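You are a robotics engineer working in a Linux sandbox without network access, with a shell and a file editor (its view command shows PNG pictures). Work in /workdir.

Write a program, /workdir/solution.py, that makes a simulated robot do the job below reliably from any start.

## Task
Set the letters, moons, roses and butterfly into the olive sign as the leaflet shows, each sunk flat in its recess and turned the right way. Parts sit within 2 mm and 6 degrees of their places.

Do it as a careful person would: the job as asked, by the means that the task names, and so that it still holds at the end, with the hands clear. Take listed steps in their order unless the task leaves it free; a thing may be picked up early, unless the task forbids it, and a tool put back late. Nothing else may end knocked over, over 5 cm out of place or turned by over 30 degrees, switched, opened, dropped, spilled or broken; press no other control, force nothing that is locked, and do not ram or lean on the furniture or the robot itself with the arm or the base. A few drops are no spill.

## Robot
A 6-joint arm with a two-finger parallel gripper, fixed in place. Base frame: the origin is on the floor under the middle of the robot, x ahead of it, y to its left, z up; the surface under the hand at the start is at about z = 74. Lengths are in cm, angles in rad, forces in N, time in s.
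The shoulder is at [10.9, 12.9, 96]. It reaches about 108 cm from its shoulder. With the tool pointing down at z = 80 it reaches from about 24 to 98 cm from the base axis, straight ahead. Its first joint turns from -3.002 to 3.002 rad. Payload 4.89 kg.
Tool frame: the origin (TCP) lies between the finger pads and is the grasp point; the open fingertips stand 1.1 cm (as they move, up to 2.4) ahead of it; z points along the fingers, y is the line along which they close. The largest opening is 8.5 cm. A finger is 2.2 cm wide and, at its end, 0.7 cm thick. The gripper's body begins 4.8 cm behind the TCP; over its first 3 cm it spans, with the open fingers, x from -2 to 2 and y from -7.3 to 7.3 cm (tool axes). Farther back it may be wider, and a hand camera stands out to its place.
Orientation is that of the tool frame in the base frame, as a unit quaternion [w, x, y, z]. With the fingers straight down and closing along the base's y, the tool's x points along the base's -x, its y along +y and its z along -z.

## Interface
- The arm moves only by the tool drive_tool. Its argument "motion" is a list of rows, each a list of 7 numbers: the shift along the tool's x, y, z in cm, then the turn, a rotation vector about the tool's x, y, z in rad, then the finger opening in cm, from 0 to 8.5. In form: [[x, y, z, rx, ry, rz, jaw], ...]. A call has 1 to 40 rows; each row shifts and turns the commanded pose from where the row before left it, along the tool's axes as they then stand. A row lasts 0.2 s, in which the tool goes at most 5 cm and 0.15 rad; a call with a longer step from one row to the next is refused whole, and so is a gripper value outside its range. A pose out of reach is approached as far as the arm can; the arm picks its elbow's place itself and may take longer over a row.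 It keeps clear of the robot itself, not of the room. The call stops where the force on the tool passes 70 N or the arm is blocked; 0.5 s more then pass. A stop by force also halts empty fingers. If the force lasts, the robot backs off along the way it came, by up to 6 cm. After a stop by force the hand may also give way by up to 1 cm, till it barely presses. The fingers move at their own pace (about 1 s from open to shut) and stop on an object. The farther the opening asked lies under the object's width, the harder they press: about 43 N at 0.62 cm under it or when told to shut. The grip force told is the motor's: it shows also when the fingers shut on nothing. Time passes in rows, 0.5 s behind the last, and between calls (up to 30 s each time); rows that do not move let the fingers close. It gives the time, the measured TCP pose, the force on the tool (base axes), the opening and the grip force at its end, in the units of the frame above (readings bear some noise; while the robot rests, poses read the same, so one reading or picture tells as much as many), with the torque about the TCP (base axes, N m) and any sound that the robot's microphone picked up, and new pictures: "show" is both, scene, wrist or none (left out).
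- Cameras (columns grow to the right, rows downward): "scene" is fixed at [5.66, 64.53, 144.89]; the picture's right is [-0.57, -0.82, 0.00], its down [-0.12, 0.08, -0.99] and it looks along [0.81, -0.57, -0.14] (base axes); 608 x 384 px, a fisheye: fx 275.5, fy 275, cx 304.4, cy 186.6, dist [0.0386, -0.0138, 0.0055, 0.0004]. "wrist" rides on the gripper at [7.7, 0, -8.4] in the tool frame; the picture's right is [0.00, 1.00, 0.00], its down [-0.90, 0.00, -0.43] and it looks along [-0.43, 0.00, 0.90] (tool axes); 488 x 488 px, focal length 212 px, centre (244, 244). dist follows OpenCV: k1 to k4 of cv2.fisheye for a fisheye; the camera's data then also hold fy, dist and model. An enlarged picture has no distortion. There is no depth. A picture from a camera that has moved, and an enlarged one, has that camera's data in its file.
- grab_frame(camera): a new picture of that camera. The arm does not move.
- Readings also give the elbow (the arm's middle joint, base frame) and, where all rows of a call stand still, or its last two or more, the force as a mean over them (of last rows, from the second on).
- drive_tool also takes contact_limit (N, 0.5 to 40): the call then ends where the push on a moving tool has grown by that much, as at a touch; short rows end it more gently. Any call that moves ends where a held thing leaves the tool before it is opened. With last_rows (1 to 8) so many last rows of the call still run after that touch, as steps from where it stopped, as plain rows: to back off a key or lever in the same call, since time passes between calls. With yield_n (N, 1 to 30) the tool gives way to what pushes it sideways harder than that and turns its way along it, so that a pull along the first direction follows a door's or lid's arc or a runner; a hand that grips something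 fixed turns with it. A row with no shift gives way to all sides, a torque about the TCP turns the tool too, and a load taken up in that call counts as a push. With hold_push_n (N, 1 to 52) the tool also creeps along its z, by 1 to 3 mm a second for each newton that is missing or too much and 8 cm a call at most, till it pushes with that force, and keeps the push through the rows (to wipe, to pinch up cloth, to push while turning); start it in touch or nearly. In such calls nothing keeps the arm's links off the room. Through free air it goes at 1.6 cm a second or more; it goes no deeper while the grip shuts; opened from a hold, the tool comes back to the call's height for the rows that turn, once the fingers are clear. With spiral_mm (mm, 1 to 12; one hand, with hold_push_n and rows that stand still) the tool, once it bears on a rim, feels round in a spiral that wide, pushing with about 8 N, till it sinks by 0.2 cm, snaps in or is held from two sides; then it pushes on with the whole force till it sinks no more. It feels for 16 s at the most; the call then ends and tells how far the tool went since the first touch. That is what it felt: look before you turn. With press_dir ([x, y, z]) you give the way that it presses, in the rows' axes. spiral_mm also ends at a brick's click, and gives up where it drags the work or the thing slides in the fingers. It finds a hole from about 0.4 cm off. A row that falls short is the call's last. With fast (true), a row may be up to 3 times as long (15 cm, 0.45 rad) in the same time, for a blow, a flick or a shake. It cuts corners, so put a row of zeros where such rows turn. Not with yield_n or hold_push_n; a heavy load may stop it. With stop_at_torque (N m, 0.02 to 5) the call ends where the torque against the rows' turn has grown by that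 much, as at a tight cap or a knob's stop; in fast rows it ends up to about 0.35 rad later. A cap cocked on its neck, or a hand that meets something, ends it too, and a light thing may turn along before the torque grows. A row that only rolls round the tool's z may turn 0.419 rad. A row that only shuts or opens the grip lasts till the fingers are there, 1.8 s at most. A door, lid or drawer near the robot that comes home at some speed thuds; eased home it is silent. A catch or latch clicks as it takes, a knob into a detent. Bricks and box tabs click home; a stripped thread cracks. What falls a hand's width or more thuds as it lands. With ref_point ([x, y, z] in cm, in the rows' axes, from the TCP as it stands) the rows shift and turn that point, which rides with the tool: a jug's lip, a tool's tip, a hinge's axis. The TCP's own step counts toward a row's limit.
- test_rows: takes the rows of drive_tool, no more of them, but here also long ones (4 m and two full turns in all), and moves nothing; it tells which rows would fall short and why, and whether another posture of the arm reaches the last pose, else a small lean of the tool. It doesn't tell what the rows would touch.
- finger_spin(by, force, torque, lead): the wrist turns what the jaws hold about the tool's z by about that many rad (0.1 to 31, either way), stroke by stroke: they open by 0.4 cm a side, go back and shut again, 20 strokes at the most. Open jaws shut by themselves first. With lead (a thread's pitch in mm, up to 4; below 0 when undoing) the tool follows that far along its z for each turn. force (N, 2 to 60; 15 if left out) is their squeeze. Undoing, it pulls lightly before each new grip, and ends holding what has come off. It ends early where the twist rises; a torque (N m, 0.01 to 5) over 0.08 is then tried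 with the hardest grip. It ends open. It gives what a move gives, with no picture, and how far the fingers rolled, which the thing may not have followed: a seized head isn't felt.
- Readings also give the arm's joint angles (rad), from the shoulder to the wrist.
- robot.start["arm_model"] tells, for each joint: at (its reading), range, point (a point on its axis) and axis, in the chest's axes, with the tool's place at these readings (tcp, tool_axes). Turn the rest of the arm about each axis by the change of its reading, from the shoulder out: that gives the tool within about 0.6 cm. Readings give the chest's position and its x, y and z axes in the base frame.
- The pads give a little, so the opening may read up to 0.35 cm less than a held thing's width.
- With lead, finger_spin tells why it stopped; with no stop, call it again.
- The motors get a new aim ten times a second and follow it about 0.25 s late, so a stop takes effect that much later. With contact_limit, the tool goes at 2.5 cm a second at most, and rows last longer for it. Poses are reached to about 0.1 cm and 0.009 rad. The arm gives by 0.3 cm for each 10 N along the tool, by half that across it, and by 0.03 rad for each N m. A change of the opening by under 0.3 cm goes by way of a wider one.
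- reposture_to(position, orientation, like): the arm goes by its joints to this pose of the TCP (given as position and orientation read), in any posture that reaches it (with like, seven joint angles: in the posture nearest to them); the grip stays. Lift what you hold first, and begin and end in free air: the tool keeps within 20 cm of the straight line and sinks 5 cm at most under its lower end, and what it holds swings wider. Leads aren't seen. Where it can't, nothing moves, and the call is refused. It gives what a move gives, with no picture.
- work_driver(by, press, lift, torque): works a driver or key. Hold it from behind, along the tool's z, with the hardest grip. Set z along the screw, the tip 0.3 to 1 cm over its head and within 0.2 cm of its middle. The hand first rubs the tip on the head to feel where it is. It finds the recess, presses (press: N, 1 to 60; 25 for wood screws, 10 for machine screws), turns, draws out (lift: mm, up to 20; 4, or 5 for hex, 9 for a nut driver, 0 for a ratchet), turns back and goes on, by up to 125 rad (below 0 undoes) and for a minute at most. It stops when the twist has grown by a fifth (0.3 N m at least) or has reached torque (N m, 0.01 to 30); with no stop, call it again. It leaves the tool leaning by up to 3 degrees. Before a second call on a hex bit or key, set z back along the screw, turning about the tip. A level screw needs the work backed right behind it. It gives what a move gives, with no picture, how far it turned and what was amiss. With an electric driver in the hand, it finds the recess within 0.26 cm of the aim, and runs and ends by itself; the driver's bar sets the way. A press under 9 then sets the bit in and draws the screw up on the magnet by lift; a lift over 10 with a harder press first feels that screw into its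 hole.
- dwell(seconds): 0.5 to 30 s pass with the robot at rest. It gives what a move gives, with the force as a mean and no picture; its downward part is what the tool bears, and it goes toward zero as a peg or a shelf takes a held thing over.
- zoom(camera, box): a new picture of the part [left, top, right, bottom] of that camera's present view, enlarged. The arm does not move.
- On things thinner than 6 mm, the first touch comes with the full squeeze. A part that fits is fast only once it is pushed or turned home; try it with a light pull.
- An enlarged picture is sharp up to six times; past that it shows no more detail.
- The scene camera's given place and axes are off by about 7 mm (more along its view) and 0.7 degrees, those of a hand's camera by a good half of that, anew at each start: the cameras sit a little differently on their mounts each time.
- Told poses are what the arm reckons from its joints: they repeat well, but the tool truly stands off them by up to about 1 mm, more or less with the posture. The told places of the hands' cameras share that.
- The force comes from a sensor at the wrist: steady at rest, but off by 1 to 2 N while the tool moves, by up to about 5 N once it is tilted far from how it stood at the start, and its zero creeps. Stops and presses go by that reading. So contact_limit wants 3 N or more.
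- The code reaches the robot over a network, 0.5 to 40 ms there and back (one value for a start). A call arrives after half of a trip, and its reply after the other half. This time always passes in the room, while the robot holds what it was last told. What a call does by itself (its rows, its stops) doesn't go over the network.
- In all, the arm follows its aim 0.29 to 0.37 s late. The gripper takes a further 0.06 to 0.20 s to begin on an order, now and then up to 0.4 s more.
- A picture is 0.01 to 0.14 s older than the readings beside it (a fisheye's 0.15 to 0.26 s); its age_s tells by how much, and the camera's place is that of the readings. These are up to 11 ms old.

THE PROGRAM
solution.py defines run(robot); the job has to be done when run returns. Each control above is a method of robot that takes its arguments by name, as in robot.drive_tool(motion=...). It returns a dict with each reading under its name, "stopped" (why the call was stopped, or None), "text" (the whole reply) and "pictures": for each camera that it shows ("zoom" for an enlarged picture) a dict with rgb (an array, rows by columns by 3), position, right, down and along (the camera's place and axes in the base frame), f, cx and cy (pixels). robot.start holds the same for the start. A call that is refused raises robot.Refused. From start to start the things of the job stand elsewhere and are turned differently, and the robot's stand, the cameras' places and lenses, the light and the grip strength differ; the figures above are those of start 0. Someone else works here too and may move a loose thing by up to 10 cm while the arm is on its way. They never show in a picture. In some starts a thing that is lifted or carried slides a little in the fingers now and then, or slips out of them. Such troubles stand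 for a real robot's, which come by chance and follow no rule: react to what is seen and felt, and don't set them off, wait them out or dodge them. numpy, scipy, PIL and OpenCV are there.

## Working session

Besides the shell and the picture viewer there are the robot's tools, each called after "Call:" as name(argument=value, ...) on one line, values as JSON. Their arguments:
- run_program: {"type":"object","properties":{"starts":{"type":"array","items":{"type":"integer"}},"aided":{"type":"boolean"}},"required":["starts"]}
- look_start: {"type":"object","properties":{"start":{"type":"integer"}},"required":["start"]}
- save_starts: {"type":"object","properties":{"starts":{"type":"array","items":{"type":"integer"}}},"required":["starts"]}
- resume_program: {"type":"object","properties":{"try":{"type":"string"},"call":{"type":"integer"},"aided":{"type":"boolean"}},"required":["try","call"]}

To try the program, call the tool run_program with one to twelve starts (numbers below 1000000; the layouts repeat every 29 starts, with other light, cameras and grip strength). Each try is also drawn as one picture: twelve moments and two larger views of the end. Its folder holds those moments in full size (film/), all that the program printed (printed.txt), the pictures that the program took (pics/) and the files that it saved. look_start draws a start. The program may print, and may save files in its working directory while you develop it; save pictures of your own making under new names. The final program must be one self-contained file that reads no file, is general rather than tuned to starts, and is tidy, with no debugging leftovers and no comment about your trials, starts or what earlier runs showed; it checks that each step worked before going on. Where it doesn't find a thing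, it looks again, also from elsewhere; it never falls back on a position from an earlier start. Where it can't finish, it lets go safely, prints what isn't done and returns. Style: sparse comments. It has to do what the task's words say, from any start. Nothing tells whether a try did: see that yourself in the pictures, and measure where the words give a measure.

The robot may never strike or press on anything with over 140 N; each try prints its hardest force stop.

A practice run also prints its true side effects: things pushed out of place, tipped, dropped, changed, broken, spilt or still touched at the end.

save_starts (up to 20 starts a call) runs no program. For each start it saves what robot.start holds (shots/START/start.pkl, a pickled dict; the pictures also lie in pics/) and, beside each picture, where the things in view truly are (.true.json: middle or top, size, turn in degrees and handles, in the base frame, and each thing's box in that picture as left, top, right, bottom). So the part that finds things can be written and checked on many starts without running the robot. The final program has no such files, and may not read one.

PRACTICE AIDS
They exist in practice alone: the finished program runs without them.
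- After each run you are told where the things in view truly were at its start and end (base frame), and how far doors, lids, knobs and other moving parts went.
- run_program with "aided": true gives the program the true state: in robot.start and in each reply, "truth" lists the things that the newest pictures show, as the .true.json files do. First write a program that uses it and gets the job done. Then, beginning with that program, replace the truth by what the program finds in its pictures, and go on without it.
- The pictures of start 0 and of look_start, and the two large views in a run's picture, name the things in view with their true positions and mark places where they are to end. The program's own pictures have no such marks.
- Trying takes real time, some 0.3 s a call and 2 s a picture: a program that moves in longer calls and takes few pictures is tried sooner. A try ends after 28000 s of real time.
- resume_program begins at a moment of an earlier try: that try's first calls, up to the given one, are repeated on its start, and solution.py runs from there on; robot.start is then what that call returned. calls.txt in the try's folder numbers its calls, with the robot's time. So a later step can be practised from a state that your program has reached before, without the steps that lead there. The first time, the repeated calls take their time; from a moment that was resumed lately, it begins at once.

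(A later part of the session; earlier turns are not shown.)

```bash
cd /workdir/dev/src; cat e_shapes.py f_sign.py
```

```text
# ---------------------------------------------------------------- the parts

HALF, RELIEF = 0.65, 0.12
OUTLINE, CREASE, MARK = range(3)
FLIP = pose(R=DOWN)


def arc(x, y, a, b, start=0, end=360, turn=0):
    t = np.linspace(start, end, 25) * DEG
    return np.c_[a * np.cos(t), b * np.sin(t)] @ rot_z(turn * DEG)[:2, :2].T + (x, y)


class Shape:
    """A bevelled prism about its middle, with a raised mark on its face."""

    def __init__(self, family, outline, bevel, strokes=(), patches=(), relief=RELIEF):
        self.family, self.outline, self.round = family, outline, len(outline) > 4
        self.half = np.r_[outline.max(0), HALF]
        self.solid = prism(outline, -HALF, HALF + RELIEF)
        self.rim = along_outline(outline, 0.45, 0 if self.round else 0.2)
        skin = np.vstack([outline, along_outline(outline, 0.25 + self.round)[0]])
        self.skin = np.vstack([at_height(skin * k, z) for k, z in ((1, HALF), (1, 0), (1, -HALF), (0.5, -HALF))])
        mask = np.zeros((401, 401), np.uint8)
        for line in strokes:
            cv2.polylines(mask, [np.int32(np.round(np.array(line) * 100 + 200))], False, 1, 40)
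        for patch in patches:
            cv2.fillPoly(mask, [np.int32(np.round(patch * 100 + 200))], 1)
        self.spots = grid(*(np.linspace(-h + 0.2, h - 0.2, 17) for h in self.half[:2]))
        self.spots = self.spots[distance(self.solid[:-2], at_height(self.spots, 0)) < -0.09]
        self.pattern = sample(cv2.GaussianBlur(np.float32(mask), (0, 0), 7), self.spots * 100 + 200)
        self.edges = [*map(np.concatenate, zip(*self.body_edges(bevel), *self.mark_edges(mask, relief)))]

    @staticmethod
    def edge(points, tangents, left, right, length, sort):
        return (*np.broadcast_arrays(points, tangents, left, right),
                np.full(len(points), length), np.full(len(points), sort))

    def body_edges(self, bevel):
        p, n = (at_height(a, 0) for a in self.rim)
        faces = [-UP, n - UP, n, n + UP, UP]
        rings = [(0.1, -HALF), (0, 0.1 - HALF), (0, HALF - bevel), (bevel, HALF)]
        for (inset, z), lower, upper in zip(rings, faces, faces[1:]):
            yield self.edge(p - inset * n + z * UP, np.cross(UP, n), upper, lower, 0.42, OUTLINE)
        for z in (UP, -UP):
            yield self.edge(p - 0.04 * n + (HALF - 0.04) * z, np.cross(UP, n), z, n, 0.42, CREASE)
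        sides = self.solid[:-2, :3]
        for z in (-0.3, 0, 0.3):
            for sort in (OUTLINE,) if self.round else (OUTLINE, CREASE):
                yield self.edge(at_height(self.outline, z), UP, np.roll(sides, 1, 0), sides, 0.35, sort)

    def mark_edges(self, mask, relief):
        slope = np.dstack(np.gradient(cv2.GaussianBlur(np.float32(mask), (0, 0), 4))[::-1])
        for contour in cv2.findContours(mask, cv2.RETR_LIST, cv2.CHAIN_APPROX_NONE)[0]:
            spacing = 12 if self.round else 24
            at = contour[::spacing, 0]
            at = at[sample(mask, at + 10 * unit(sample(slope, at))) > 0]
            p, n = at_height(at / 100 - 2, HALF), at_height(-unit(sample(slope, at)), 0)
            yield self.edge(p, np.cross(UP, n), n, -UP, spacing / 92, MARK)
            yield self.edge(p + relief * UP, np.cross(UP, n), UP, n, spacing / 92, MARK)

    def seen_edges(self, eye):
        """Which edges show from eye (part's frame), and the sign that puts the part to their left."""
        points, _, left, right, _, sort = self.edges
        sight = unit(eye[..., None, :] - points)
        a, b = np.sum(sight * left, -1), np.sum(sight * right, -1)
        seen = np.where(sort == CREASE, np.minimum(a, b) > 0.2, a * b < 0)
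        return seen & ((sort != MARK) | (sight[..., 2] > 0.4)), np.sign(a)


STEM, TOP, BOTTOM = [(-0.65, -0.9), (-0.65, 0.9)], [(-0.65, 0.9), (0.65, 0.9)], [(-0.65, -0.9), (0.65, -0.9)]
LETTERS = {
    "A": [[(-0.65, -0.9), (0, 0.9), (0.65, -0.9)], [(-0.45, -0.36), (0.45, -0.36)]],
    "C": [arc(0.1, 0, 0.75, 0.9, 45, 315)],
    "E": [STEM, TOP, BOTTOM, [(-0.65, 0), (0.39, 0)]],
    "F": [STEM, TOP, [(-0.65, 0), (0.39, 0)]],
    "I": [[(0, -0.9), (0, 0.9)]],
    "N": [STEM + [(0.65, -0.9), (0.65, 0.9)]],
    "O": [arc(0, 0, 0.65, 0.9)],
    "R": [STEM + list(arc(-0.1, 0.41, 0.69, 0.49, 90, -90)) + [(-0.65, -0.08)], [(-0.13, -0.08), (0.65, -0.9)]],
    "S": [[(0.55, 0.68), (0.25, 0.84), (0, 0.9), (-0.33, 0.8), (-0.57, 0.5), (-0.42, 0.2), (0, 0),
           (0.42, -0.2), (0.62, -0.52), (0.36, -0.8), (0, -0.9), (-0.35, -0.85), (-0.65, -0.7)]],
    "T": [TOP, [(0, -0.9), (0, 0.9)]],
}
LIT = arc(0, 0, 1.23, 1.23, -90, 90)
MOONS = {"crescent": np.vstack([LIT, arc(0, 0, 0.59, 1.23, 90, -90)]), "half": LIT, "full": arc(0, 0, 1.23, 1.23)}
WINGS = [arc(0.98, 0.55, 0.89, 0.59, turn=38), arc(0.84, -0.665, 0.49, 0.55, turn=-41),
         arc(0, -0.02, 0.2, 0.92), arc(0, -0.1, 0.9, 0.5)]
WINGS += [*map(mirrored, WINGS)]
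SHAPES = {"butterfly": Shape("butterfly", rectangle(-2, 2, -1.5, 1.5), 0.08, (), WINGS, 0.06),
          "rose": Shape("rose", circle(1.3, 24), 0.1),
          "tile": Shape("tile", rectangle(-1.3, 1.3, -1.5, 1.5), 0.08),
          "moon": Shape("moon", circle(1.5, 24), 0.1)}
SHAPES |= {kind: Shape("tile", SHAPES["tile"].outline, 0.08, strokes) for kind, strokes in LETTERS.items()}
SHAPES |= {kind: Shape("moon", SHAPES["moon"].outline, 0.1, (), [patch]) for kind, patch in MOONS.items()}


def row(kinds, pitch, y, turns=(0,) * 6):
    return [(kind, pose(((i - (len(kinds) - 1) / 2) * pitch, y, FLOOR + HALF), rot_z(turn * DEG)))
            for i, (kind, turn) in enumerate(zip(kinds, turns))]


PLACES = (row(["butterfly"], 0, 10.2) + row(["rose"] * 2, 10.8, 9.6) + row("FAERIE", 3.9, 5)
          + row(["crescent", "half", "full", "half", "crescent"], 4.8, 0, (0, 0, 0, 180, 180)) + row("TONICS", 3.9, -5))
UNDIRECTED, REVERSIBLE = ("full", "rose"), ("I", "N", "O")
RECESSES = [prism(SHAPES[kind].outline + place[:2, 3], -9, 9) for kind, place in PLACES]


# ---------------------------------------------------------------- the sign

def spot_sign(view):
    """Best match of the sign's pattern in a picture: its score and its pose."""
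    green, yellow = view.log[..., 1] - view.log[..., 0], view.log[..., 1] - view.log[..., 2]
    light = view.log.max(2)
    warm = (light > np.median(light)) & (yellow - green > np.percentile(yellow - green, 60))
    olive = np.minimum(green - np.median(green[warm]) - 0.13, yellow - np.median(yellow[warm]) + 0.15)
    olive = np.clip(olive * 15, -1, 1).astype(np.float32)
    olive[(olive < 0) & (light < np.median(light[warm]) - 0.9)] = 0
    cell, n = 0.4, 91
    corner = view.cast((244, 200), 0)[:2] - 60
    ground = at_height(corner + cell * grid(range(300), range(300))[:, ::-1], 0)
    pixels = view.project(ground)
    plan = (sample(olive, pixels) * view.inside(pixels)).reshape(300, 300)
    xy = at_height(cell * (grid(range(n), range(n))[:, ::-1] - n // 2), 0)
    edge = distance(prism(SIGN, -9, 9), xy)
    hollow = nearest(RECESSES, xy) < 0
    pattern = np.select([hollow, edge < 0, edge < 1.5], [-2, 1, -0.6]).reshape(n, n).astype(np.float32)
    best = (-1, None)
    for angle in range(0, 360, 3):
        turned = cv2.warpAffine(pattern, cv2.getRotationMatrix2D((n // 2, n // 2), -angle, 1), (n, n))
        _, score, _, where = cv2.minMaxLoc(cv2.matchTemplate(plan, turned, cv2.TM_CCORR))
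        if score / np.abs(pattern).sum() > best[0]:
            centre = corner + cell * (np.array(where) + n // 2)
            best = score / np.abs(pattern).sum(), pose(at_height(centre, 0), rot_z(angle * DEG))
    return best


def recess_edges(view, reach, indices, sign=np.eye(4), blockers=()):
    """Matches the borders of the empty recesses' floors: their points, pixels and normals."""
    points, normals = [], []
    for kind, place in (PLACES[i] for i in indices):
        p, n = SHAPES[kind].rim
        points.append(p + place[:2, 3])
        normals.append(n)
    points, normals = apply(sign, at_height(np.vstack(points), 0)), at_height(np.vstack(normals), 0) @ sign[:3, :3].T
    sight = view.eye - points
    slope = -np.sum(sight * normals, 1) / sight[:, 2]
    # The floor is bounded by its own border, by the wall's top or by the chamfer's top.
    borders = np.array([(0.01, FLOOR), (0.035, -0.1), (0.135, 0.0)])
    out, z = borders[(borders[:, 0] + np.outer(slope, borders[:, 1] - FLOOR)).argmin(1)].T
    points = points + out[:, None] * normals + z[:, None] * UP
    keep = view.inside(view.project(points), 8) & in_sight(view, points, blockers)
    if not keep.any():
        return np.zeros((0, 3)), np.zeros((0, 2)), np.zeros((0, 2))

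    def strength(pixels):
        log = sample(view.log, pixels)
        return fall(log[..., 0]) * (fall(log[..., 0] - log[..., 1], 3) > 0.03)

    pixels, across, rating = find_edges(view, points[keep], np.cross(UP, normals[keep]), reach, strength)
    good = rating > 0.08
    return points[keep][good], pixels[good], across[good]


def calibrate(views, bench, correction, height=SIGN_HEIGHT):
    """Fits the sign's pose and the camera's place on the hand to views of the empty sign."""
    for reach in (0.9, 0.6, 0.3, 0.15, 0.1):
        for view in views:
            view.pose = inv(bench) @ view.told @ correction
        found = [recess_edges(view, reach, range(len(PLACES))) for view in views]

        def moved(x):
            return (bench @ pose(x[..., :3], rot_z(x[..., 3])),
                    correction @ pose(x[..., 4:7], rot(x[..., 7:])))

        def misfit(x):
            frame, camera = moved(x)
            return np.hstack([np.sum((v.project(p, inv(frame) @ v.told @ camera) - q) * n, -1)
                              for v, (p, q, n) in zip(views, found)])

        centre = np.r_[0, 0, height - bench[2, 3], 0, -correction[:3, 3], -rotvec(correction[:3, :3])]
        x = least_squares(misfit, [2, 2, 0.02, 0.1, 0.4, 0.4, 0.4, 0.01, 0.01, 0.01], 0.3 + 3 * reach, centre)
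        matched = np.sum(np.abs(misfit(x[None])) < 1) / len(views)
        bench, correction = moved(x)
    return bench, correction, matched / sum(len(SHAPES[kind].rim[0]) for kind, _ in PLACES)


def track_sign(views, sign, placed, blockers=()):
    """The sign has some play between its stops; its recesses and the parts in them show where it is."""
    empty, before = [i for i in range(len(PLACES)) if i not in placed], sign
    for reach in (0.6, 0.3, 0.15, 0.1):
        parts = [Part(PLACES[i][0], sign @ T) for i, T in placed.items()]
        found = []
        for view in views:
            if empty:
                found.append((view, *recess_edges(view, reach, empty, sign, [*blockers, *(p.solid for p in parts)]), 1))
            for part in parts:
                if view.inside(view.project(part.at[None]))[0]:
                    index, pixels, normals, clear = part_edges(view, part.shape, part.pose, reach, [*SCREENS, *blockers])
                    found.append((view, apply(part.pose, part.shape.edges[0][index]), pixels, normals, 0.4 * clear))

        if not found:
            break

        def moved(x):
            return pose(at_height(x[..., :2], 0), rot_z(x[..., 2]))

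        def misfit(x):
            return np.hstack([w * np.sum((v.project(apply(moved(x), p)) - q) * n, -1) / v.scale(v.cast(v.size / 2, 0))
                              for v, p, q, n, w in found])

        back = before @ inv(sign)
        centre = np.r_[back[:2, 3], rotvec(back[:3, :3])[2]]
        sign = moved(least_squares(misfit, (0.1, 0.1, 0.6 * DEG), 0.01 + reach / 6, centre)) @ sign
    return sign


def mat_colour(views):
    """The mat's log colour beside the sign, by which all colours are judged."""
    points = at_height(grid(np.arange(-22, 22, 0.5), np.arange(-12, 17, 0.5)), MAT)
    points = points[distance(GROUND[2], points) > 2]
    log = np.vstack([sample(v.log, v.project(points))[v.inside(v.project(points), 2)] for v in views])
    unclipped = log.max(1) < max(np.log(250), np.percentile(log.max(1), 5))
    return np.median((log - log.mean(1, keepdims=True))[unclipped], 0)
```

```bash
cd /workdir/dev/src; cat g_find.py
```

```text
# ---------------------------------------------------------------- finding parts

# Per family: the body's tint (middle and half-widths), and the way the mark's tint differs from it.
BODY = {"tile": (0.25, -0.04, 0.145, 0.11), "moon": (-0.47, 0.17, 0.38, 0.19),
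        "rose": (0.33, 0.3, 0.36, 0.21), "butterfly": (-0.15, 0.5, 0.35, 0.27)}
CONTRAST = {"tile": (-1, 0, 0), "moon": (1, 0.5, 0), "rose": (0, 0, 0), "butterfly": (0, 0.2, -0.8)}


class Part:
    """kind is the family's name while the face has not been read."""

    def __init__(self, kind, T, score=0.0, fit=0.0, sided=False, plain=True):
        self.kind, self.pose, self.score, self.fit, self.sided = kind, T, score, fit, sided
        self.shape, self.at = SHAPES[kind], T[:3, 3]
        self.family = self.shape.family
        self.views, self.plain = [], plain

    @property
    def solid(self):
        normals = self.shape.solid[:, :3] @ self.pose[:3, :3].T
        return np.c_[normals, self.shape.solid[:, 3] - normals @ self.at]


def is_plain(part):
    """Whether a part lies flat and face up where one picture tells its place."""
    by_an_edge = distance(GROUND[2][:-2], part.at) < 0.5 or abs(distance(GROUND[1][:-2], part.at)) < 0.7
    return part.plain and part.sided and tilt(part.pose) < DEG and part.fit > 0.55 and not by_an_edge


def is_known(part):
    return bool(part.views) or is_plain(part)


def most_alike(kind, T, other):
    """Of the poses in which a part looks the same, the one nearest to other."""
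    step = inv(T) @ other
    turn = np.arctan2(step[1, 0] - step[0, 1], step[0, 0] + step[1, 1])
    turn = turn if kind in UNDIRECTED else np.pi * (kind in REVERSIBLE and abs(turn) > np.pi / 2)
    return T @ pose(R=rot_z(turn))


def sits(index, part, sign):
    """Whether that is the right part for a recess, flat in it and turned the right way."""
    kind, place = PLACES[index]
    step = inv(sign @ place) @ most_alike(kind, part.pose, sign @ place)
    turn = np.abs(rotvec(step[:3, :3])[2])
    return part.kind == kind and np.linalg.norm(step[:3, 3]) < 0.19 and tilt(step) < 4.5 * DEG and turn < 3.2 * DEG


def likeness(tint, colour):
    """From 1 at that colour to -1 far from it."""
    return np.clip(2 - 2 * np.linalg.norm((tint[..., 1:] - colour[:2]) / colour[2:], axis=-1), -1, 1)


def morph(image, operation, cells):
    disc = cv2.getStructuringElement(cv2.MORPH_ELLIPSE, (int(cells) | 1,) * 2)
    return cv2.morphologyEx(np.float32(image), operation, disc)


def colour_maps(view, pixels, family, cell):
    """How like the family's body and how like its face each of a grid of pixels is."""
    tint = view.tint(pixels)
    body = likeness(tint, BODY[family])
    if family != "tile":
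        return body, morph(body, cv2.MORPH_CLOSE, 2.7 / cell)
    # Where the picture is burnt out, a tile is known by being paler than what surrounds it.
    level = sample(view.rgb, pixels).max(-1)
    paler = morph(sample(view.log, pixels).min(-1), cv2.MORPH_TOPHAT, 4 / cell)
    pale = np.clip(np.minimum(12 * paler - 1.2, 4 - 10 * tint[..., 1]), -0.3, 1)
    body = np.select([level > 250, level > 215], [pale, np.maximum(body, pale)], body)
    body = np.where(tint[..., 0] < np.median(view.log) - 0.75, np.minimum(body, 0), body)
    letter = np.minimum(morph(tint[..., 0], cv2.MORPH_BLACKHAT, 0.75 / cell), 0.5)
    return body, np.where(np.abs(tint[..., 1] - 0.2) < 0.2, np.maximum(body, 2.5 * letter) + letter, body)


def lowest(shape, T):
    skin = apply(T, shape.skin)
    return skin[skin[:, 2] < skin[:, 2].min() + 0.1]


def resting(shape, T, eye):
    """T slid along the line of sight till the part rests on the ground."""
    feet = lowest(shape, T)
    foot = np.r_[feet[:, :2].mean(0), feet[:, 2].min()]
    slide = onto_ground(foot, eye, 0) - foot
    if foot[2] + slide[2] > FLOOR / 2 > foot[2]:
        deeper = (foot - eye) * (FLOOR - foot[2]) / (foot[2] - eye[2])
        if any(distance(recess, feet + deeper).max() < 0.55 for recess in RECESSES):
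            slide = deeper
    return shifted(T, slide)


def height_over_ground(shape, T):
    return (T - resting(shape, T, T[:3, 3] + 99 * UP))[2, 3]


def plausibility(shape, T, seated):
    """A part that leans or lies above the ground needs something that props it."""
    height = height_over_ground(shape, T)
    if abs(height) < 0.25 and settled(shape, T) is not None:
        return 1.0
    level = lowest(shape, T)[:, 2].min() - height
    props = [s for s in GROUND[1:] if -s[-2, 3] > level + 0.3]
    propped = nearest([*props, *FURNITURE, *seated], apply(T, shape.skin)).min() < 0.35
    return 0.9 if propped and height > -0.25 else 0.6


def settled(shape, T):
    """T set exactly flat or on its edge where it is nearly so, else None."""
    up = T[2, :3]
    if shape.round and abs(up[2]) < 0.7:
        side = unit(up * (1, 1, 0))
    else:
        side = np.sign(up) * (np.abs(up) == np.abs(up).max())
    if side @ up < np.cos(7 * DEG):
        return None
    return pose(T[:3, 3], rot(turn_onto(T[:3, :3] @ side, UP)) @ T[:3, :3])


def silhouettes(view, seed, shape, slope, reach, count):
    """The poses at one tilt whose outlines best cover the part's colour near seed."""
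    cell, sight = 0.125, unit(view.eye - seed)
    across = unit(np.cross(view.pose[:3, 1], sight))
    axes = np.array([across, np.cross(sight, across)])
    half = int(np.linalg.norm(shape.half) / cell) + 2
    span = np.arange(-half - int(reach / cell), half + int(reach / cell) + 1) * cell
    pixels = view.project(seed + grid(span, span)[:, ::-1] @ axes).reshape(len(span), len(span), 2)
    body, face = colour_maps(view, pixels, shape.family, cell)
    maps = np.float32([body, face - body]) * view.inside(pixels)

    turns = np.arange(0, 360, 360 / max(1, round(36 * np.sin(slope) ** 0.7))) * DEG
    spins = [0] if shape.round else np.arange(0, 180, 90 if slope > 80 * DEG else 15 if slope else 7.5) * DEG
    turns, spins = grid(turns, spins).T
    R = rot_z(turns) @ rot((slope, 0, 0)) @ rot_z(spins - turns * (slope < 80 * DEG))
    R[R[:, :, 2] @ sight < 0] *= (1, -1, -1)
    inner = shape.outline * (1 - 0.25 / shape.half[:2])
    corners = np.vstack([at_height(inner, HALF), at_height(shape.outline, HALF), at_height(shape.outline, -HALF)])
    height = ground_level(seed) + np.max(corners @ R[:, 2].T, 0)
    away = (view.eye[2] - height) / sight[2]
    corners = corners @ R.swapaxes(1, 2)
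    flat = corners @ axes.T * (np.linalg.norm(view.eye - seed) / (away[:, None] - corners @ sight))[..., None]
    masks = np.zeros((len(R), 2, 2 * half + 1, 2 * half + 1), np.float32)
    for mask, points in zip(masks, np.int32(16 * (flat / cell + half))):
        cv2.fillConvexPoly(mask[0], cv2.convexHull(points), 1, shift=4)
        cv2.fillConvexPoly(mask[1], cv2.convexHull(points[:len(inner)]), 1, shift=4)
    windows = np.lib.stride_tricks.sliding_window_view(maps, masks.shape[1:]).reshape(-1, masks[0].size)
    scores = masks.reshape(len(R), -1) @ np.float32(windows).T * cell ** 2
    shifts = grid(span[half:-half], span[half:-half])[scores.argmax(1), ::-1]
    scores, found = scores.max(1), []
    while len(found) < count and scores.max() > 0.5:
        k = scores.argmax()
        ray = seed + shifts[k] @ axes - view.eye
        T = pose(view.eye + ray * (height[k] - view.eye[2]) / ray[2], R[k])
        found.append((scores[k], resting(shape, T, view.eye)))
        scores[np.abs(np.sum(R * R[k], 1))[:, 2 * shape.round:].min(1) > np.cos(25 * DEG)] = 0
    return found


def part_edges(view, shape, T, reach, blockers):
    """Matches a part's edges: their indices, pixels, normals and how clear they are (0 to 1)."""
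    seen, sign = shape.seen_edges(apply(inv(T), view.eye[None])[0])
    seen = np.flatnonzero(seen)
    points, tangents = apply(T, shape.edges[0][seen]), (shape.edges[1] * sign[:, None])[seen] @ T[:3, :3].T
    sort = shape.edges[5][seen, None]

    def strength(pixels):
        tint = view.tint(pixels)
        step = fall(tint) * view.blur
        alike = likeness(tint, BODY[shape.family])
        outline = np.linalg.norm(step * (1, 2, 3), axis=-1) * np.exp(0.5 * fall(alike, int(2.5 * view.blur)))
        mark = np.maximum(step @ CONTRAST[shape.family], 0) / 3
        return np.log1p(np.select([sort == OUTLINE, sort == MARK], [outline, mark], np.abs(step[..., 0])) / 0.04)

    pixels, normals, rating = find_edges(view, points, tangents, reach, strength)
    clear = np.expm1(rating) ** 2 / (np.expm1(rating) ** 2 + 1)
    keep = view.inside(view.project(points), 3) & in_sight(view, points, blockers)
    return seen[keep], pixels[keep], normals[keep], clear[keep]


def edge_misfit(view, shape, T, edges):
    """Distances in cm between the matched edges and those of the part at poses T."""
    index, pixels, normals, _ = edges
    off = np.sum((view.project(apply(T, shape.edges[0][index])) - pixels) * normals, -1)
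    return off / view.scale(T.reshape(-1, 4, 4)[0, :3, 3])


def align(views, shape, T, reach, spread, centre=0.0, blockers=SCREENS):
    """One round of matching edges and moving the part onto them."""
    found = [part_edges(view, shape, T, reach, blockers) for view in views]
    weights = np.hstack([e[3] * np.where(shape.edges[5][e[0]] == CREASE, 0.6, 1) for e in found])

    def misfit(x):
        moved = nudged(T, x)
        return weights * np.hstack([edge_misfit(v, shape, moved, e) for v, e in zip(views, found)])

    return nudged(T, least_squares(misfit, spread, 0.01 + reach / 6, centre, rounds=3))


def align_resting(views, shape, T, reaches):
    for reach in reaches:
        level = settled(shape, T)
        T, give = (T, 0.2) if level is None else (level, 1e-4)
        if len(views) == 1:
            T = resting(shape, T, views[0].eye)
        height = height_over_ground(shape, T)
        drop, leeway = (-height, 0.03) if abs(height) < 0.25 or len(views) == 1 else (0, 0.5)
        if leeway > 0.1:
            give = 0.2
        T = align(views, shape, T, reach, (0.5, 0.5, leeway, give, give, 0.2), (0, 0, drop, 0, 0, 0))
    return T


def agreement(views, shape, T, blockers=SCREENS):
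    """Length of the part's edges that the pictures bear out, and its share of the whole."""
    borne, whole = 0.0, 1e-6
    for view in views:
        edges = part_edges(view, shape, T, 0.15, blockers)
        length = shape.edges[4][edges[0]] * np.where(shape.edges[5][edges[0]] == CREASE, 0.5, 1)
        slack = 0.05 + 0.4 / view.scale(T[:3, 3])
        borne += np.sum(length * edges[3] * np.exp(-(edge_misfit(view, shape, T, edges) / slack) ** 2))
        whole += length.sum()
    return (borne - 0.4 * whole) / len(views), borne / whole


def shows_petals(view, T):
    """Whether the face has rings on it: it then changes more outward than round about."""
    span = np.arange(-0.95, 0.96, 0.025)
    xy = grid(span, span).reshape(len(span), len(span), 2)
    shade = sample(view.log, view.project(apply(T, at_height(xy, HALF + 0.2))))[..., 1]
    slope = np.dstack(np.gradient(cv2.GaussianBlur(shade, (0, 0), 1) - cv2.GaussianBlur(shade, (0, 0), 5)))
    ring = np.abs(np.linalg.norm(xy, axis=-1) - 0.6) < 0.3
    outward, around = (np.abs(np.sum(slope * unit(d), -1))[ring].mean() for d in (xy, xy[..., ::-1] * (1, -1)))
    return outward > 1.45 * around


def read_face(views, family, T):
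    """The kind and the pose that the mark on the face tells, and whether the face's side is known."""
    shape, best, upright = SHAPES[family], (0.6, None, None), (0.45, None)
    turns = pose(R=rot_z(np.arange(0, 360, 5 if shape.round else 180) * DEG))
    for view in views:
        facing = unit(view.eye - T[:3, 3]) @ T[:3, 2]
        side = T if facing > 0 else T @ FLIP
        if abs(facing) < 0.3:
            continue
        spots = apply(side @ turns, at_height(shape.spots, HALF + RELIEF / 2))
        seen = view.tint(view.project(spots)) @ CONTRAST[family]
        seen -= seen.mean(1, keepdims=True)
        if family == "rose":
            face = T[2, 2] * facing > 0 if view.scale(T[:3, 3]) < 25 else shows_petals(view, side)
            upright = max(upright, (abs(facing), side if face else side @ FLIP), key=lambda b: b[0])
        elif seen.std() < 0.15:
            upright = max(upright, (abs(facing), side @ FLIP), key=lambda b: b[0])
        for kind, other in SHAPES.items():
            if other.family == family and other.pattern.any() and seen.std() > 0.04:
                match = unit(seen) @ unit(other.pattern - other.pattern.mean())
                best = max(best, (match.max(), kind, side @ turns[match.argmax()]), key=lambda b: b[0])
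    if best[1]:
        return best[1], best[2], True
    return family, T if upright[1] is None else upright[1], upright[1] is not None


def is_vacant(point, seated):
    return nearest(FURNITURE, point) > 0.4 and (point[2] > 1.3 or nearest([s[:-2] for s in seated], point) > -0.3)


def examine(views, seed, family, seated=(), reach=1.3):
    """The part of that family near seed that fits the pictures best, or None."""
    shape, best = SHAPES[family], None
    for slope in np.array([0, 90, 30, 45, 18, 60, 75]) * DEG:
        for view in views[-2:]:
            for cover, T in silhouettes(view, seed, shape, slope, reach, 1 if shape.round and not slope else 2):
                T = align_resting([view], shape, T, (0.3, 0.25))
                if len(views) > 1:
                    ray = (view.eye - T[:3, 3]) / (view.eye - T[:3, 3])[2]
                    T = max((shifted(T, lift * ray) for lift in (0, -1.1, -0.4, 0.35, 0.7, 1.05, 1.4)),
                            key=lambda T: agreement(views, shape, T)[0] + plausibility(shape, T, seated))
                T = align_resting(views, shape, T, (0.3, 0.2)[len(views) == 1:])
                kind, T, sided = read_face(views, family, T)
                T = align_resting(views, SHAPES[kind], T, (0.25, 0.15, 0.1))
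                score, fit = agreement(views, SHAPES[kind], T)
                score = (score + 0.4 * cover) * plausibility(shape, T, seated)
                if (best is None or score > best.score) and is_vacant(T[:3, 3], seated):
                    best = Part(kind, T, score, fit, sided)
    return best if best and best.fit > (0.35 if best.shape.pattern.any() else 0.5) else None


def colour_spots(view, seated):
    """Where the picture shows a part's colour: rows of (strength, family, point), strongest first."""
    scale = view.scale(view.cast(view.size / 2, MAT))
    step = max(1, int(scale / 6))
    pixels = np.dstack(np.meshgrid(*(np.arange(0.0, n, step) for n in view.size)))
    cell, spots = step / scale, []
    for family in BODY:
        alike = np.maximum(colour_maps(view, pixels, family, cell)[1], 0)
        share = cv2.GaussianBlur(morph(alike, cv2.MORPH_OPEN, 0.25 / cell), (0, 0), 0.9 / cell)
        peaks = (share >= morph(share, cv2.MORPH_DILATE, 2.4 / cell)) & (share > 0.1)
        for strength, pixel in zip(share[peaks], pixels[peaks]):
            point = onto_ground(view.cast(pixel, MAT), view.eye, 0.9)
            if distance(WORKTOP, point) < 0 and in_sight(view, point[None], FURNITURE)[0] and is_vacant(point, seated):
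                spots.append((strength, family, point))
    return sorted(spots, key=lambda spot: -spot[0])


def parts_in(view, seated):
    """The loose parts that a picture shows whole."""
    found = []
    for _, family, point in colour_spots(view, seated):
        if all(np.linalg.norm(point - p.at) > 1.9 or p.family != family for p in found):
            part = examine([view], point, family, seated)
            if part and view.shows(part):
                found = merged(found, part)
    return found


def merged(parts, new):
    """The parts with the new one among them, unless a better one is in its place."""
    rivals = [p for p in parts if np.linalg.norm(p.at - new.at) < 2]
    return parts if any(p.score > new.score for p in rivals) else [p for p in parts if p not in rivals] + [new]
```

```bash
cd /workdir/dev/src; cat h_grasp.py k_eye.py
```

```text
# ---------------------------------------------------------------- grasping

HOVER, RELEASE = 4.5, 0.7
CAMERA = np.array([7.7, 0, -8.4])

# in_part: the tool's pose in the part's frame; goal: where the part is taken; direct: goal is its recess.
Grasp = namedtuple("Grasp", "cost in_part width opening goal direct", defaults=(None, False))


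def backed(T, by):
    return shifted(T, -by * T[..., :3, 2])


def pinches(shape, leans, slides, depths=()):
    """Grasps across a part's sides: tool poses in its frame, widths, leans and the shares held."""
    turns = np.arange(0, 360, 15 if shape.round else 90) * DEG
    turn, lean, slide, depth = grid(turns, np.array(leans) * DEG, slides, depths or [0]).T
    if not depths:
        # The fingertips stay above the sign's face when the part is in its recess.
        depth = (HALF + FLOOR - 0.12 - 1.1 * np.abs(np.sin(lean)) + slide * np.sin(lean)) / np.cos(lean)
    R = rot_z(turn) @ rot(np.outer(lean, (0, 1, 0))) @ DOWN
    width = 2 * (np.full(len(R), shape.half[0]) if shape.round else np.abs(R[:, :, 1]) @ shape.half)
    tools = pose(slide[:, None] * R[:, :, 0] + (depth - fingertip(width))[:, None] * R[:, :, 2], R)
    u, w = grid(np.linspace(-1, 1, 9) * (0.4 if shape.round else 1.3), np.linspace(-0.55, 0.55, 12)).T
    x = np.outer(np.sin(lean), w) - np.outer(np.cos(lean), u) - slide[:, None]
    z = -np.outer(np.sin(lean), u) - np.outer(np.cos(lean), w) - depth[:, None]
    on_pad = ((np.abs(x) < 1.1) & (z < 0)).reshape(-1, 9, 12)
    held = on_pad.all(1).mean(1) - 0.1 if shape.round else on_pad.mean((1, 2))
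    return tools, width, lean, held


def leeway(arm, tools, width, opening, others):
    """Clearance to spare on the way to these tool poses and at them; negative where they won't do."""
    spare = np.full(len(tools), 1.0)
    for gap, back in ((width, 0), (opening, 0), (opening, 1.2), (opening, 2.6), (opening, HOVER)):
        left = spare > -0.3
        T = backed(tools[left], back)
        ground, things, bulk = arm.room(T, gap, others)
        spare[left] = np.min([spare[left], 8 * (ground - 0.08), things - 0.1, bulk - 0.25, arm.posture(T)[0] - 0.8], 0)
    return spare


def near(solids, point):
    return [s for s in solids if distance(s, point) < 9]


def goal_for(index, in_part):
    """The part's pose in its recess; one that has no right way round is turned to suit the hand."""
    kind, place = PLACES[index]
    if kind in UNDIRECTED:
        return place @ pose(R=rot_z(-90 * DEG - np.arctan2(in_part[1, 0], in_part[0, 0])))
    return place


def free_spots(arm, part, others):
    """Level places with room around them, the nearest first."""
    spots = np.array([(x, y, ground_level(np.array([x, y, 0.0])))
                      for x, y in grid(np.arange(-27, 28, 3), np.arange(-30, 15, 3))])
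    room = np.minimum(nearest([GROUND[2], *FURNITURE, *others], spots + UP), np.abs(distance(GROUND[1][:-2], spots)) + 1)
    spare = arm.posture(pose(spots + 3 * UP, DOWN))[0]
    cost = 0.04 * np.linalg.norm(spots - part.at, axis=1) - np.minimum(room, 6.5) - 0.3 * np.minimum(spare, 10)
    return spots[np.argsort(cost)[:3]]


def resting_place(arm, part, grasp, attitudes, others, spots):
    """The best pose to let the part go in, from its allowed attitudes; with its cost."""
    spot, yaw, attitude = grid(range(len(spots)), range(0, 360, 30), range(len(attitudes))).astype(int).T
    R = rot_z(yaw * DEG) @ attitudes[attitude]
    goals = pose(spots[spot] - np.outer(np.min(part.shape.skin @ R[:, 2].T, 0), UP), R)
    tools = goals @ grasp.in_part
    lean = np.pi - tilt(tools)
    turn = np.abs(arm.posture(tools)[1] - arm.posture(part.pose @ grasp.in_part)[1])
    cost = 2 * tilt(goals) ** 2 + 2 * lean ** 2 + 0.1 * turn + 0.1 * spot
    order = [k for k in np.argsort(cost) if lean[k] < 57 * DEG][:60]
    good = leeway(arm, tools[order], grasp.width, grasp.opening, others) > 0
    return (goals[order[good.argmax()]], cost[order[good.argmax()]]) if good.any() else None


def ranked(arm, part, others, failed, candidates, skews=((0, 0),)):
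    """The grasps among the candidates that the hand has reach and room for, the best first.

    A skew rolls the hand about its fingertips and turns it about the upright, off the part's sides.
    """
    possible = (candidates[3] > 0.25) & (tilt(part.pose @ candidates[0]) > 115 * DEG)
    pick, skew = grid(np.flatnonzero(possible), range(len(skews))).astype(int).T
    square, width, lean, held = (column[pick] for column in candidates)
    roll, turn = np.array(skews)[skew].T * DEG
    tip = pose(np.outer(fingertip(width), UP))
    tools = pose(part.at, rot_z(turn) @ part.pose[:3, :3]) @ square @ tip @ pose(R=rot(np.outer(roll, (1, 0, 0)))) @ inv(tip)
    in_part = inv(part.pose) @ tools
    corners = np.vstack([at_height(part.shape.outline, z) for z in (HALF, -HALF)])
    span = np.ceil(10 * np.abs(apply(inv(in_part), corners)[..., 1]).max(1) - 0.01) / 5
    slant = np.pi - tilt(tools)
    spare, yaw, _ = arm.posture(tools)
    sight = unit(apply(backed(tools, HOVER), CAMERA[None])[:, 0] - part.at)
    cost = (1.5 * np.abs(lean) + 2 * slant ** 2 + 3 * np.maximum(0.7 - held, 0) + 2 * np.maximum(0.75 - sight[:, 2], 0)
            + 0.1 * np.abs(yaw - arm.posture(arm.tool)[1]) + 0.1 * width + 4 * np.abs(roll) + 2 * np.abs(turn)
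            + 0.2 * np.abs(np.sum(square[:, :3, 3] * square[:, :3, 0], 1)))
    for T in failed:
        cost += (np.linalg.norm(tools[:, :3, 3] - T[:3, 3], axis=1) < 2.5) * (tools[:, :3, 1] @ T[:3, 1] > 0.85)
    usable = (slant < 52 * DEG) & (spare > 0.8) & (nearest(GROUND, apply(tools, finger_points(3.0)[::5])).min(1) > 0)
    grasps = []
    for size in np.unique(span):
        some = np.flatnonzero(usable & (span == size))
        some = some[np.argsort(cost[some])[:2500]]
        for extra, penalty in ((1.8, 0), (0.9, 0.4)):
            for first in range(0, len(some), 100):
                batch = some[first:first + 100]
                spare = leeway(arm, tools[batch], size, size + extra, others)
                grasps += [Grasp(cost[k] + penalty + (1 - s) ** 2, in_part[k], width[k], size + extra)
                           for k, s in zip(batch, spare) if s > 0]
                if np.sum(spare > 0.3) > 30:
                    break
    return sorted(grasps, key=lambda grasp: grasp.cost)


def plan_grasp(arm, part, index, others, failed):
    """A grasp that takes the part straight to its recess, else one that lays it somewhere handier."""
    around = near(others, part.at)
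    if index is not None and part.kind == PLACES[index][0] and tilt(part.pose) < 60 * DEG:
        for grasp in ranked(arm, part, around, failed, pinches(part.shape, (0, 7, -7, 14, -14), (0, 0.4, -0.4)))[:40]:
            goal = goal_for(index, grasp.in_part)
            tool = (goal @ grasp.in_part)[None]
            if leeway(arm, tool, grasp.width, grasp.width + RELEASE, near(others, goal[:3, 3]))[0] > 0:
                return grasp._replace(goal=goal, direct=True)
    spots, plans, leans = free_spots(arm, part, others), [], range(-180, 180, 10)
    # A square grasp lays the part face up, or from its face onto its edge; a skew one only carries it.
    slopes = np.array([0, 15, -15, 28, -28, 40, -40] + [90, -90] * bool(tilt(part.pose) > 110 * DEG)) * DEG
    skews = grid((0, 9, -9, 18, -18), [0] if part.shape.round else (0, 12, -12, 24, -24, 36, -36, 45))
    for options in ((pinches(part.shape, leans, (0, 0.4, -0.4, 0.8, -0.8), (-0.2, 0, 0.2, 0.45, 0.7)),),
                    (pinches(part.shape, leans, (0, 0.5, -0.5), (-0.2, 0.1, 0.45)), skews)):
        for grasp in ranked(arm, part, around, failed, *options)[:200]:
            attitudes = part.pose[None, :3, :3] if options[1:] else rot(np.outer(slopes, grasp.in_part[:3, 1]))
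            found = len(plans) < 12 and resting_place(arm, part, grasp, attitudes, others, spots)
            if found:
                plans.append(grasp._replace(cost=grasp.cost + found[1], goal=found[0]))
        if plans:
            return min(plans, key=lambda grasp: grasp.cost)
    return None


def pose_in_hand(view, shape, expected, trusted):
    """The held part's pose in the tool's frame, and how well it fits the picture."""
    view = copy.copy(view)
    view.pose = inv(view.tool) @ view.pose
    spin = 0.2 if shape.round and shape.pattern.any() else 0.01

    def fitted(T, spread):
        for reach in (0.3, 0.2, 0.1, 0.1):
            back = np.r_[expected[:3, 3] - T[:3, 3], rotvec(expected[:3, :3] @ T[:3, :3].T)]
            T = align([view], shape, T, reach, spread, back, ())
        return (*agreement([view], shape, T, ()), T)

    score, fit, T = fitted(expected, (0.2, 0.03, trusted, 0.003, 0.01, 0.01))
    starts = [(0, 0, 0)] if fit > 0.8 else grid((-0.45, 0, 0.45), (0, 0.45), (-0.25, 0, 0.25))
    slid = max((fitted(nudged(expected, np.array([x, 0, z, 0, pitch, 0])), (0.6, 0.03, 0.4, 0.003, 0.3, spin))
                for x, z, pitch in starts), key=lambda r: r[0])
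    return (slid[2], slid[1]) if slid[1] > fit + 0.06 else (T, fit)


# ---------------------------------------------------------------- looking

class Trouble(Exception):
    """A step did not work; the part is looked for and tried anew."""


class Eye:
    """The hand's camera: where to hold it, and what it then shows."""

    def __init__(self, robot, arm):
        self.robot, self.arm = robot, arm
        self.correction, self.white = np.eye(4), 0.0
        self.wide = View(robot.start["pictures"]["wrist"], arm.bench, self.correction)
        self.told_mount = inv(arm.told()) @ self.wide.told

    @property
    def mount(self):
        return self.told_mount @ self.correction

    def whole(self):
        return View(self.robot.grab_frame(camera="wrist")["pictures"]["wrist"], self.arm.bench, self.correction)

    def zoom(self, target, radius):
        """An enlarged picture of the ground within radius of target."""
        pixels = self.wide.project(target + at_height(circle(radius, 12), 0), self.arm.tool @ self.mount)
        low, high = np.clip([pixels.min(0), pixels.max(0)], 0, self.wide.size)
        side = int(np.clip((high - low).max(), self.wide.size.min() / 6 + 1, self.wide.size.min()))
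        left, top = np.clip((low + high - side) / 2, 0, self.wide.size - side).astype(int).tolist()
        reply = self.robot.zoom(camera="wrist", box=[left, top, left + side, top + side])
        view = View(reply["pictures"]["zoom"], self.arm.bench, self.correction, self.white)
        view.tool = view.pose @ inv(self.mount)
        gap = self.arm.reading["finger_gap"]
        finger = grid((-1.2, 1.2), gap / 2 + np.array([-0.08, 1]), fingertip(gap) + np.array([0.1, -4]))
        links = grid((-1.7, 1.7), gap / 2 + np.array([0.3, 4]), fingertip(gap) - np.array([3.5, 7]))
        for side in (1, -1):
            for points in (finger, links):
                view.hide(apply(view.tool, points * (1, side, 1)))
        return view

    def viewpoints(self, target, direction, away, radius, others):
        """Tool poses that show target, clear of the fingers, from about that direction; best first."""
        free = max(30 * DEG - np.arctan(radius / away), 0)
        offsets = [a for a in np.arange(-21, 22, 7) * DEG if abs(a) <= free]
        yaw, lean, across, down = grid(np.arange(0, 360, 22.5 if free > 7 * DEG else 90) * DEG,
                                       np.arange(-12, 61, 12) * DEG, offsets, offsets).T
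        R = rot_z(yaw) @ rot(np.outer(lean, (0, -1, 0))) @ DOWN
        rays = unit(np.c_[np.tan(across), np.tan(down - 20 * DEG), np.ones(len(R))]) @ self.mount[:3, :3].T
        sides = -(R @ rays[..., None])[..., 0]
        T = pose(target + away * sides - R @ self.mount[:3, 3], R)
        spare, unwound, _ = self.arm.posture(T)
        cost = (3 * np.arccos(np.clip(sides @ direction, -1, 1)) + 0.5 * (np.abs(lean) + np.abs(across))
                + 0.3 * np.abs(unwound - self.arm.posture(self.arm.tool)[1]))
        order = np.flatnonzero(spare > 1.5)
        sight = target + sides[order, None] * np.arange(1.5, away, 1.5)[:, None]
        order = order[np.argsort(cost[order] + 2 * (nearest(FURNITURE, sight).min(1) < 1.2))]
        for first in range(0, len(order), 40):
            some = T[order[first:first + 40]]
            yield from some[np.min(self.arm.room(some, 8.5, others), 0) > 2]

    def look(self, target, direction=UP, away=19.0, radius=3.6, others=()):
        for T, _ in zip(self.viewpoints(target, direction, away, radius, others), range(6)):
            stops = self.arm.route(T, 8.5, others)
            if stops and not self.arm.move(*stops, gap=8.5):
                return self.zoom(target, radius)
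        return None

    def find_sign(self):
        """Finds the sign, makes it the bench frame and calibrates the camera on it."""
        arm = self.arm
        start = arm.tool
        lookout = np.array([*start[:2, 3], max(start[2, 3], 33)])
        score, sign = spot_sign(self.wide)
        bench = arm.bench @ sign
        turns = [(-25, 0), (-25, 60), (-25, -60), (-10, 120), (-10, -120), (15, 0), (15, 60), (15, -60)]
        for lean, yaw in turns:
            if score > 0.45:
                break
            ahead = np.arctan2(*(lookout - arm.base)[1::-1])
            arm.move(pose(lookout, rot_z(ahead + yaw * DEG) @ rot((0, -lean * DEG, 0)) @ DOWN), gap=8.5)
            rating, sign = spot_sign(self.whole())
            if rating > score:
                score, bench = rating, arm.bench @ sign
        if score < 0.25:
            return False
        arm.bench = bench
        views = []
        for x, y, yaw in ((0, 1, 0), (-7, 5, 90), (7, 5, 90), (0, 1, 180))[::1 if arm.tool[0, 3] < 0 else -1]:
            goal = pose((x, y, 14), rot_z(yaw * DEG) @ DOWN)
            arm.move(*(arm.route(goal, 8.5) or [goal]), gap=8.5)
            views.append(self.zoom(np.array([0, 2.5, 0]), 13))
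        arm.bench, self.correction, matched = calibrate(views, arm.bench, self.correction)
        if matched < 0.4:
            return False
        self.white = mat_colour(views)
        band = pose((0, -2.5, fingertip(0)), rot_z(180 * DEG) @ DOWN)
        arm.move(shifted(band, 4 * UP), gap=0, rest=0)
        arm.move(shifted(band, 0.8 * UP), step=1.5)
        if arm.move(shifted(band, -0.8 * UP), step=0.1, rest=0, contact_limit=4):
            height = arm.told()[2, 3] - fingertip(0)
            arm.bench, self.correction, matched = calibrate(views, arm.bench, self.correction, height)
        arm.move(shifted(band, 6 * UP), step=3, rest=0)
        return True
```

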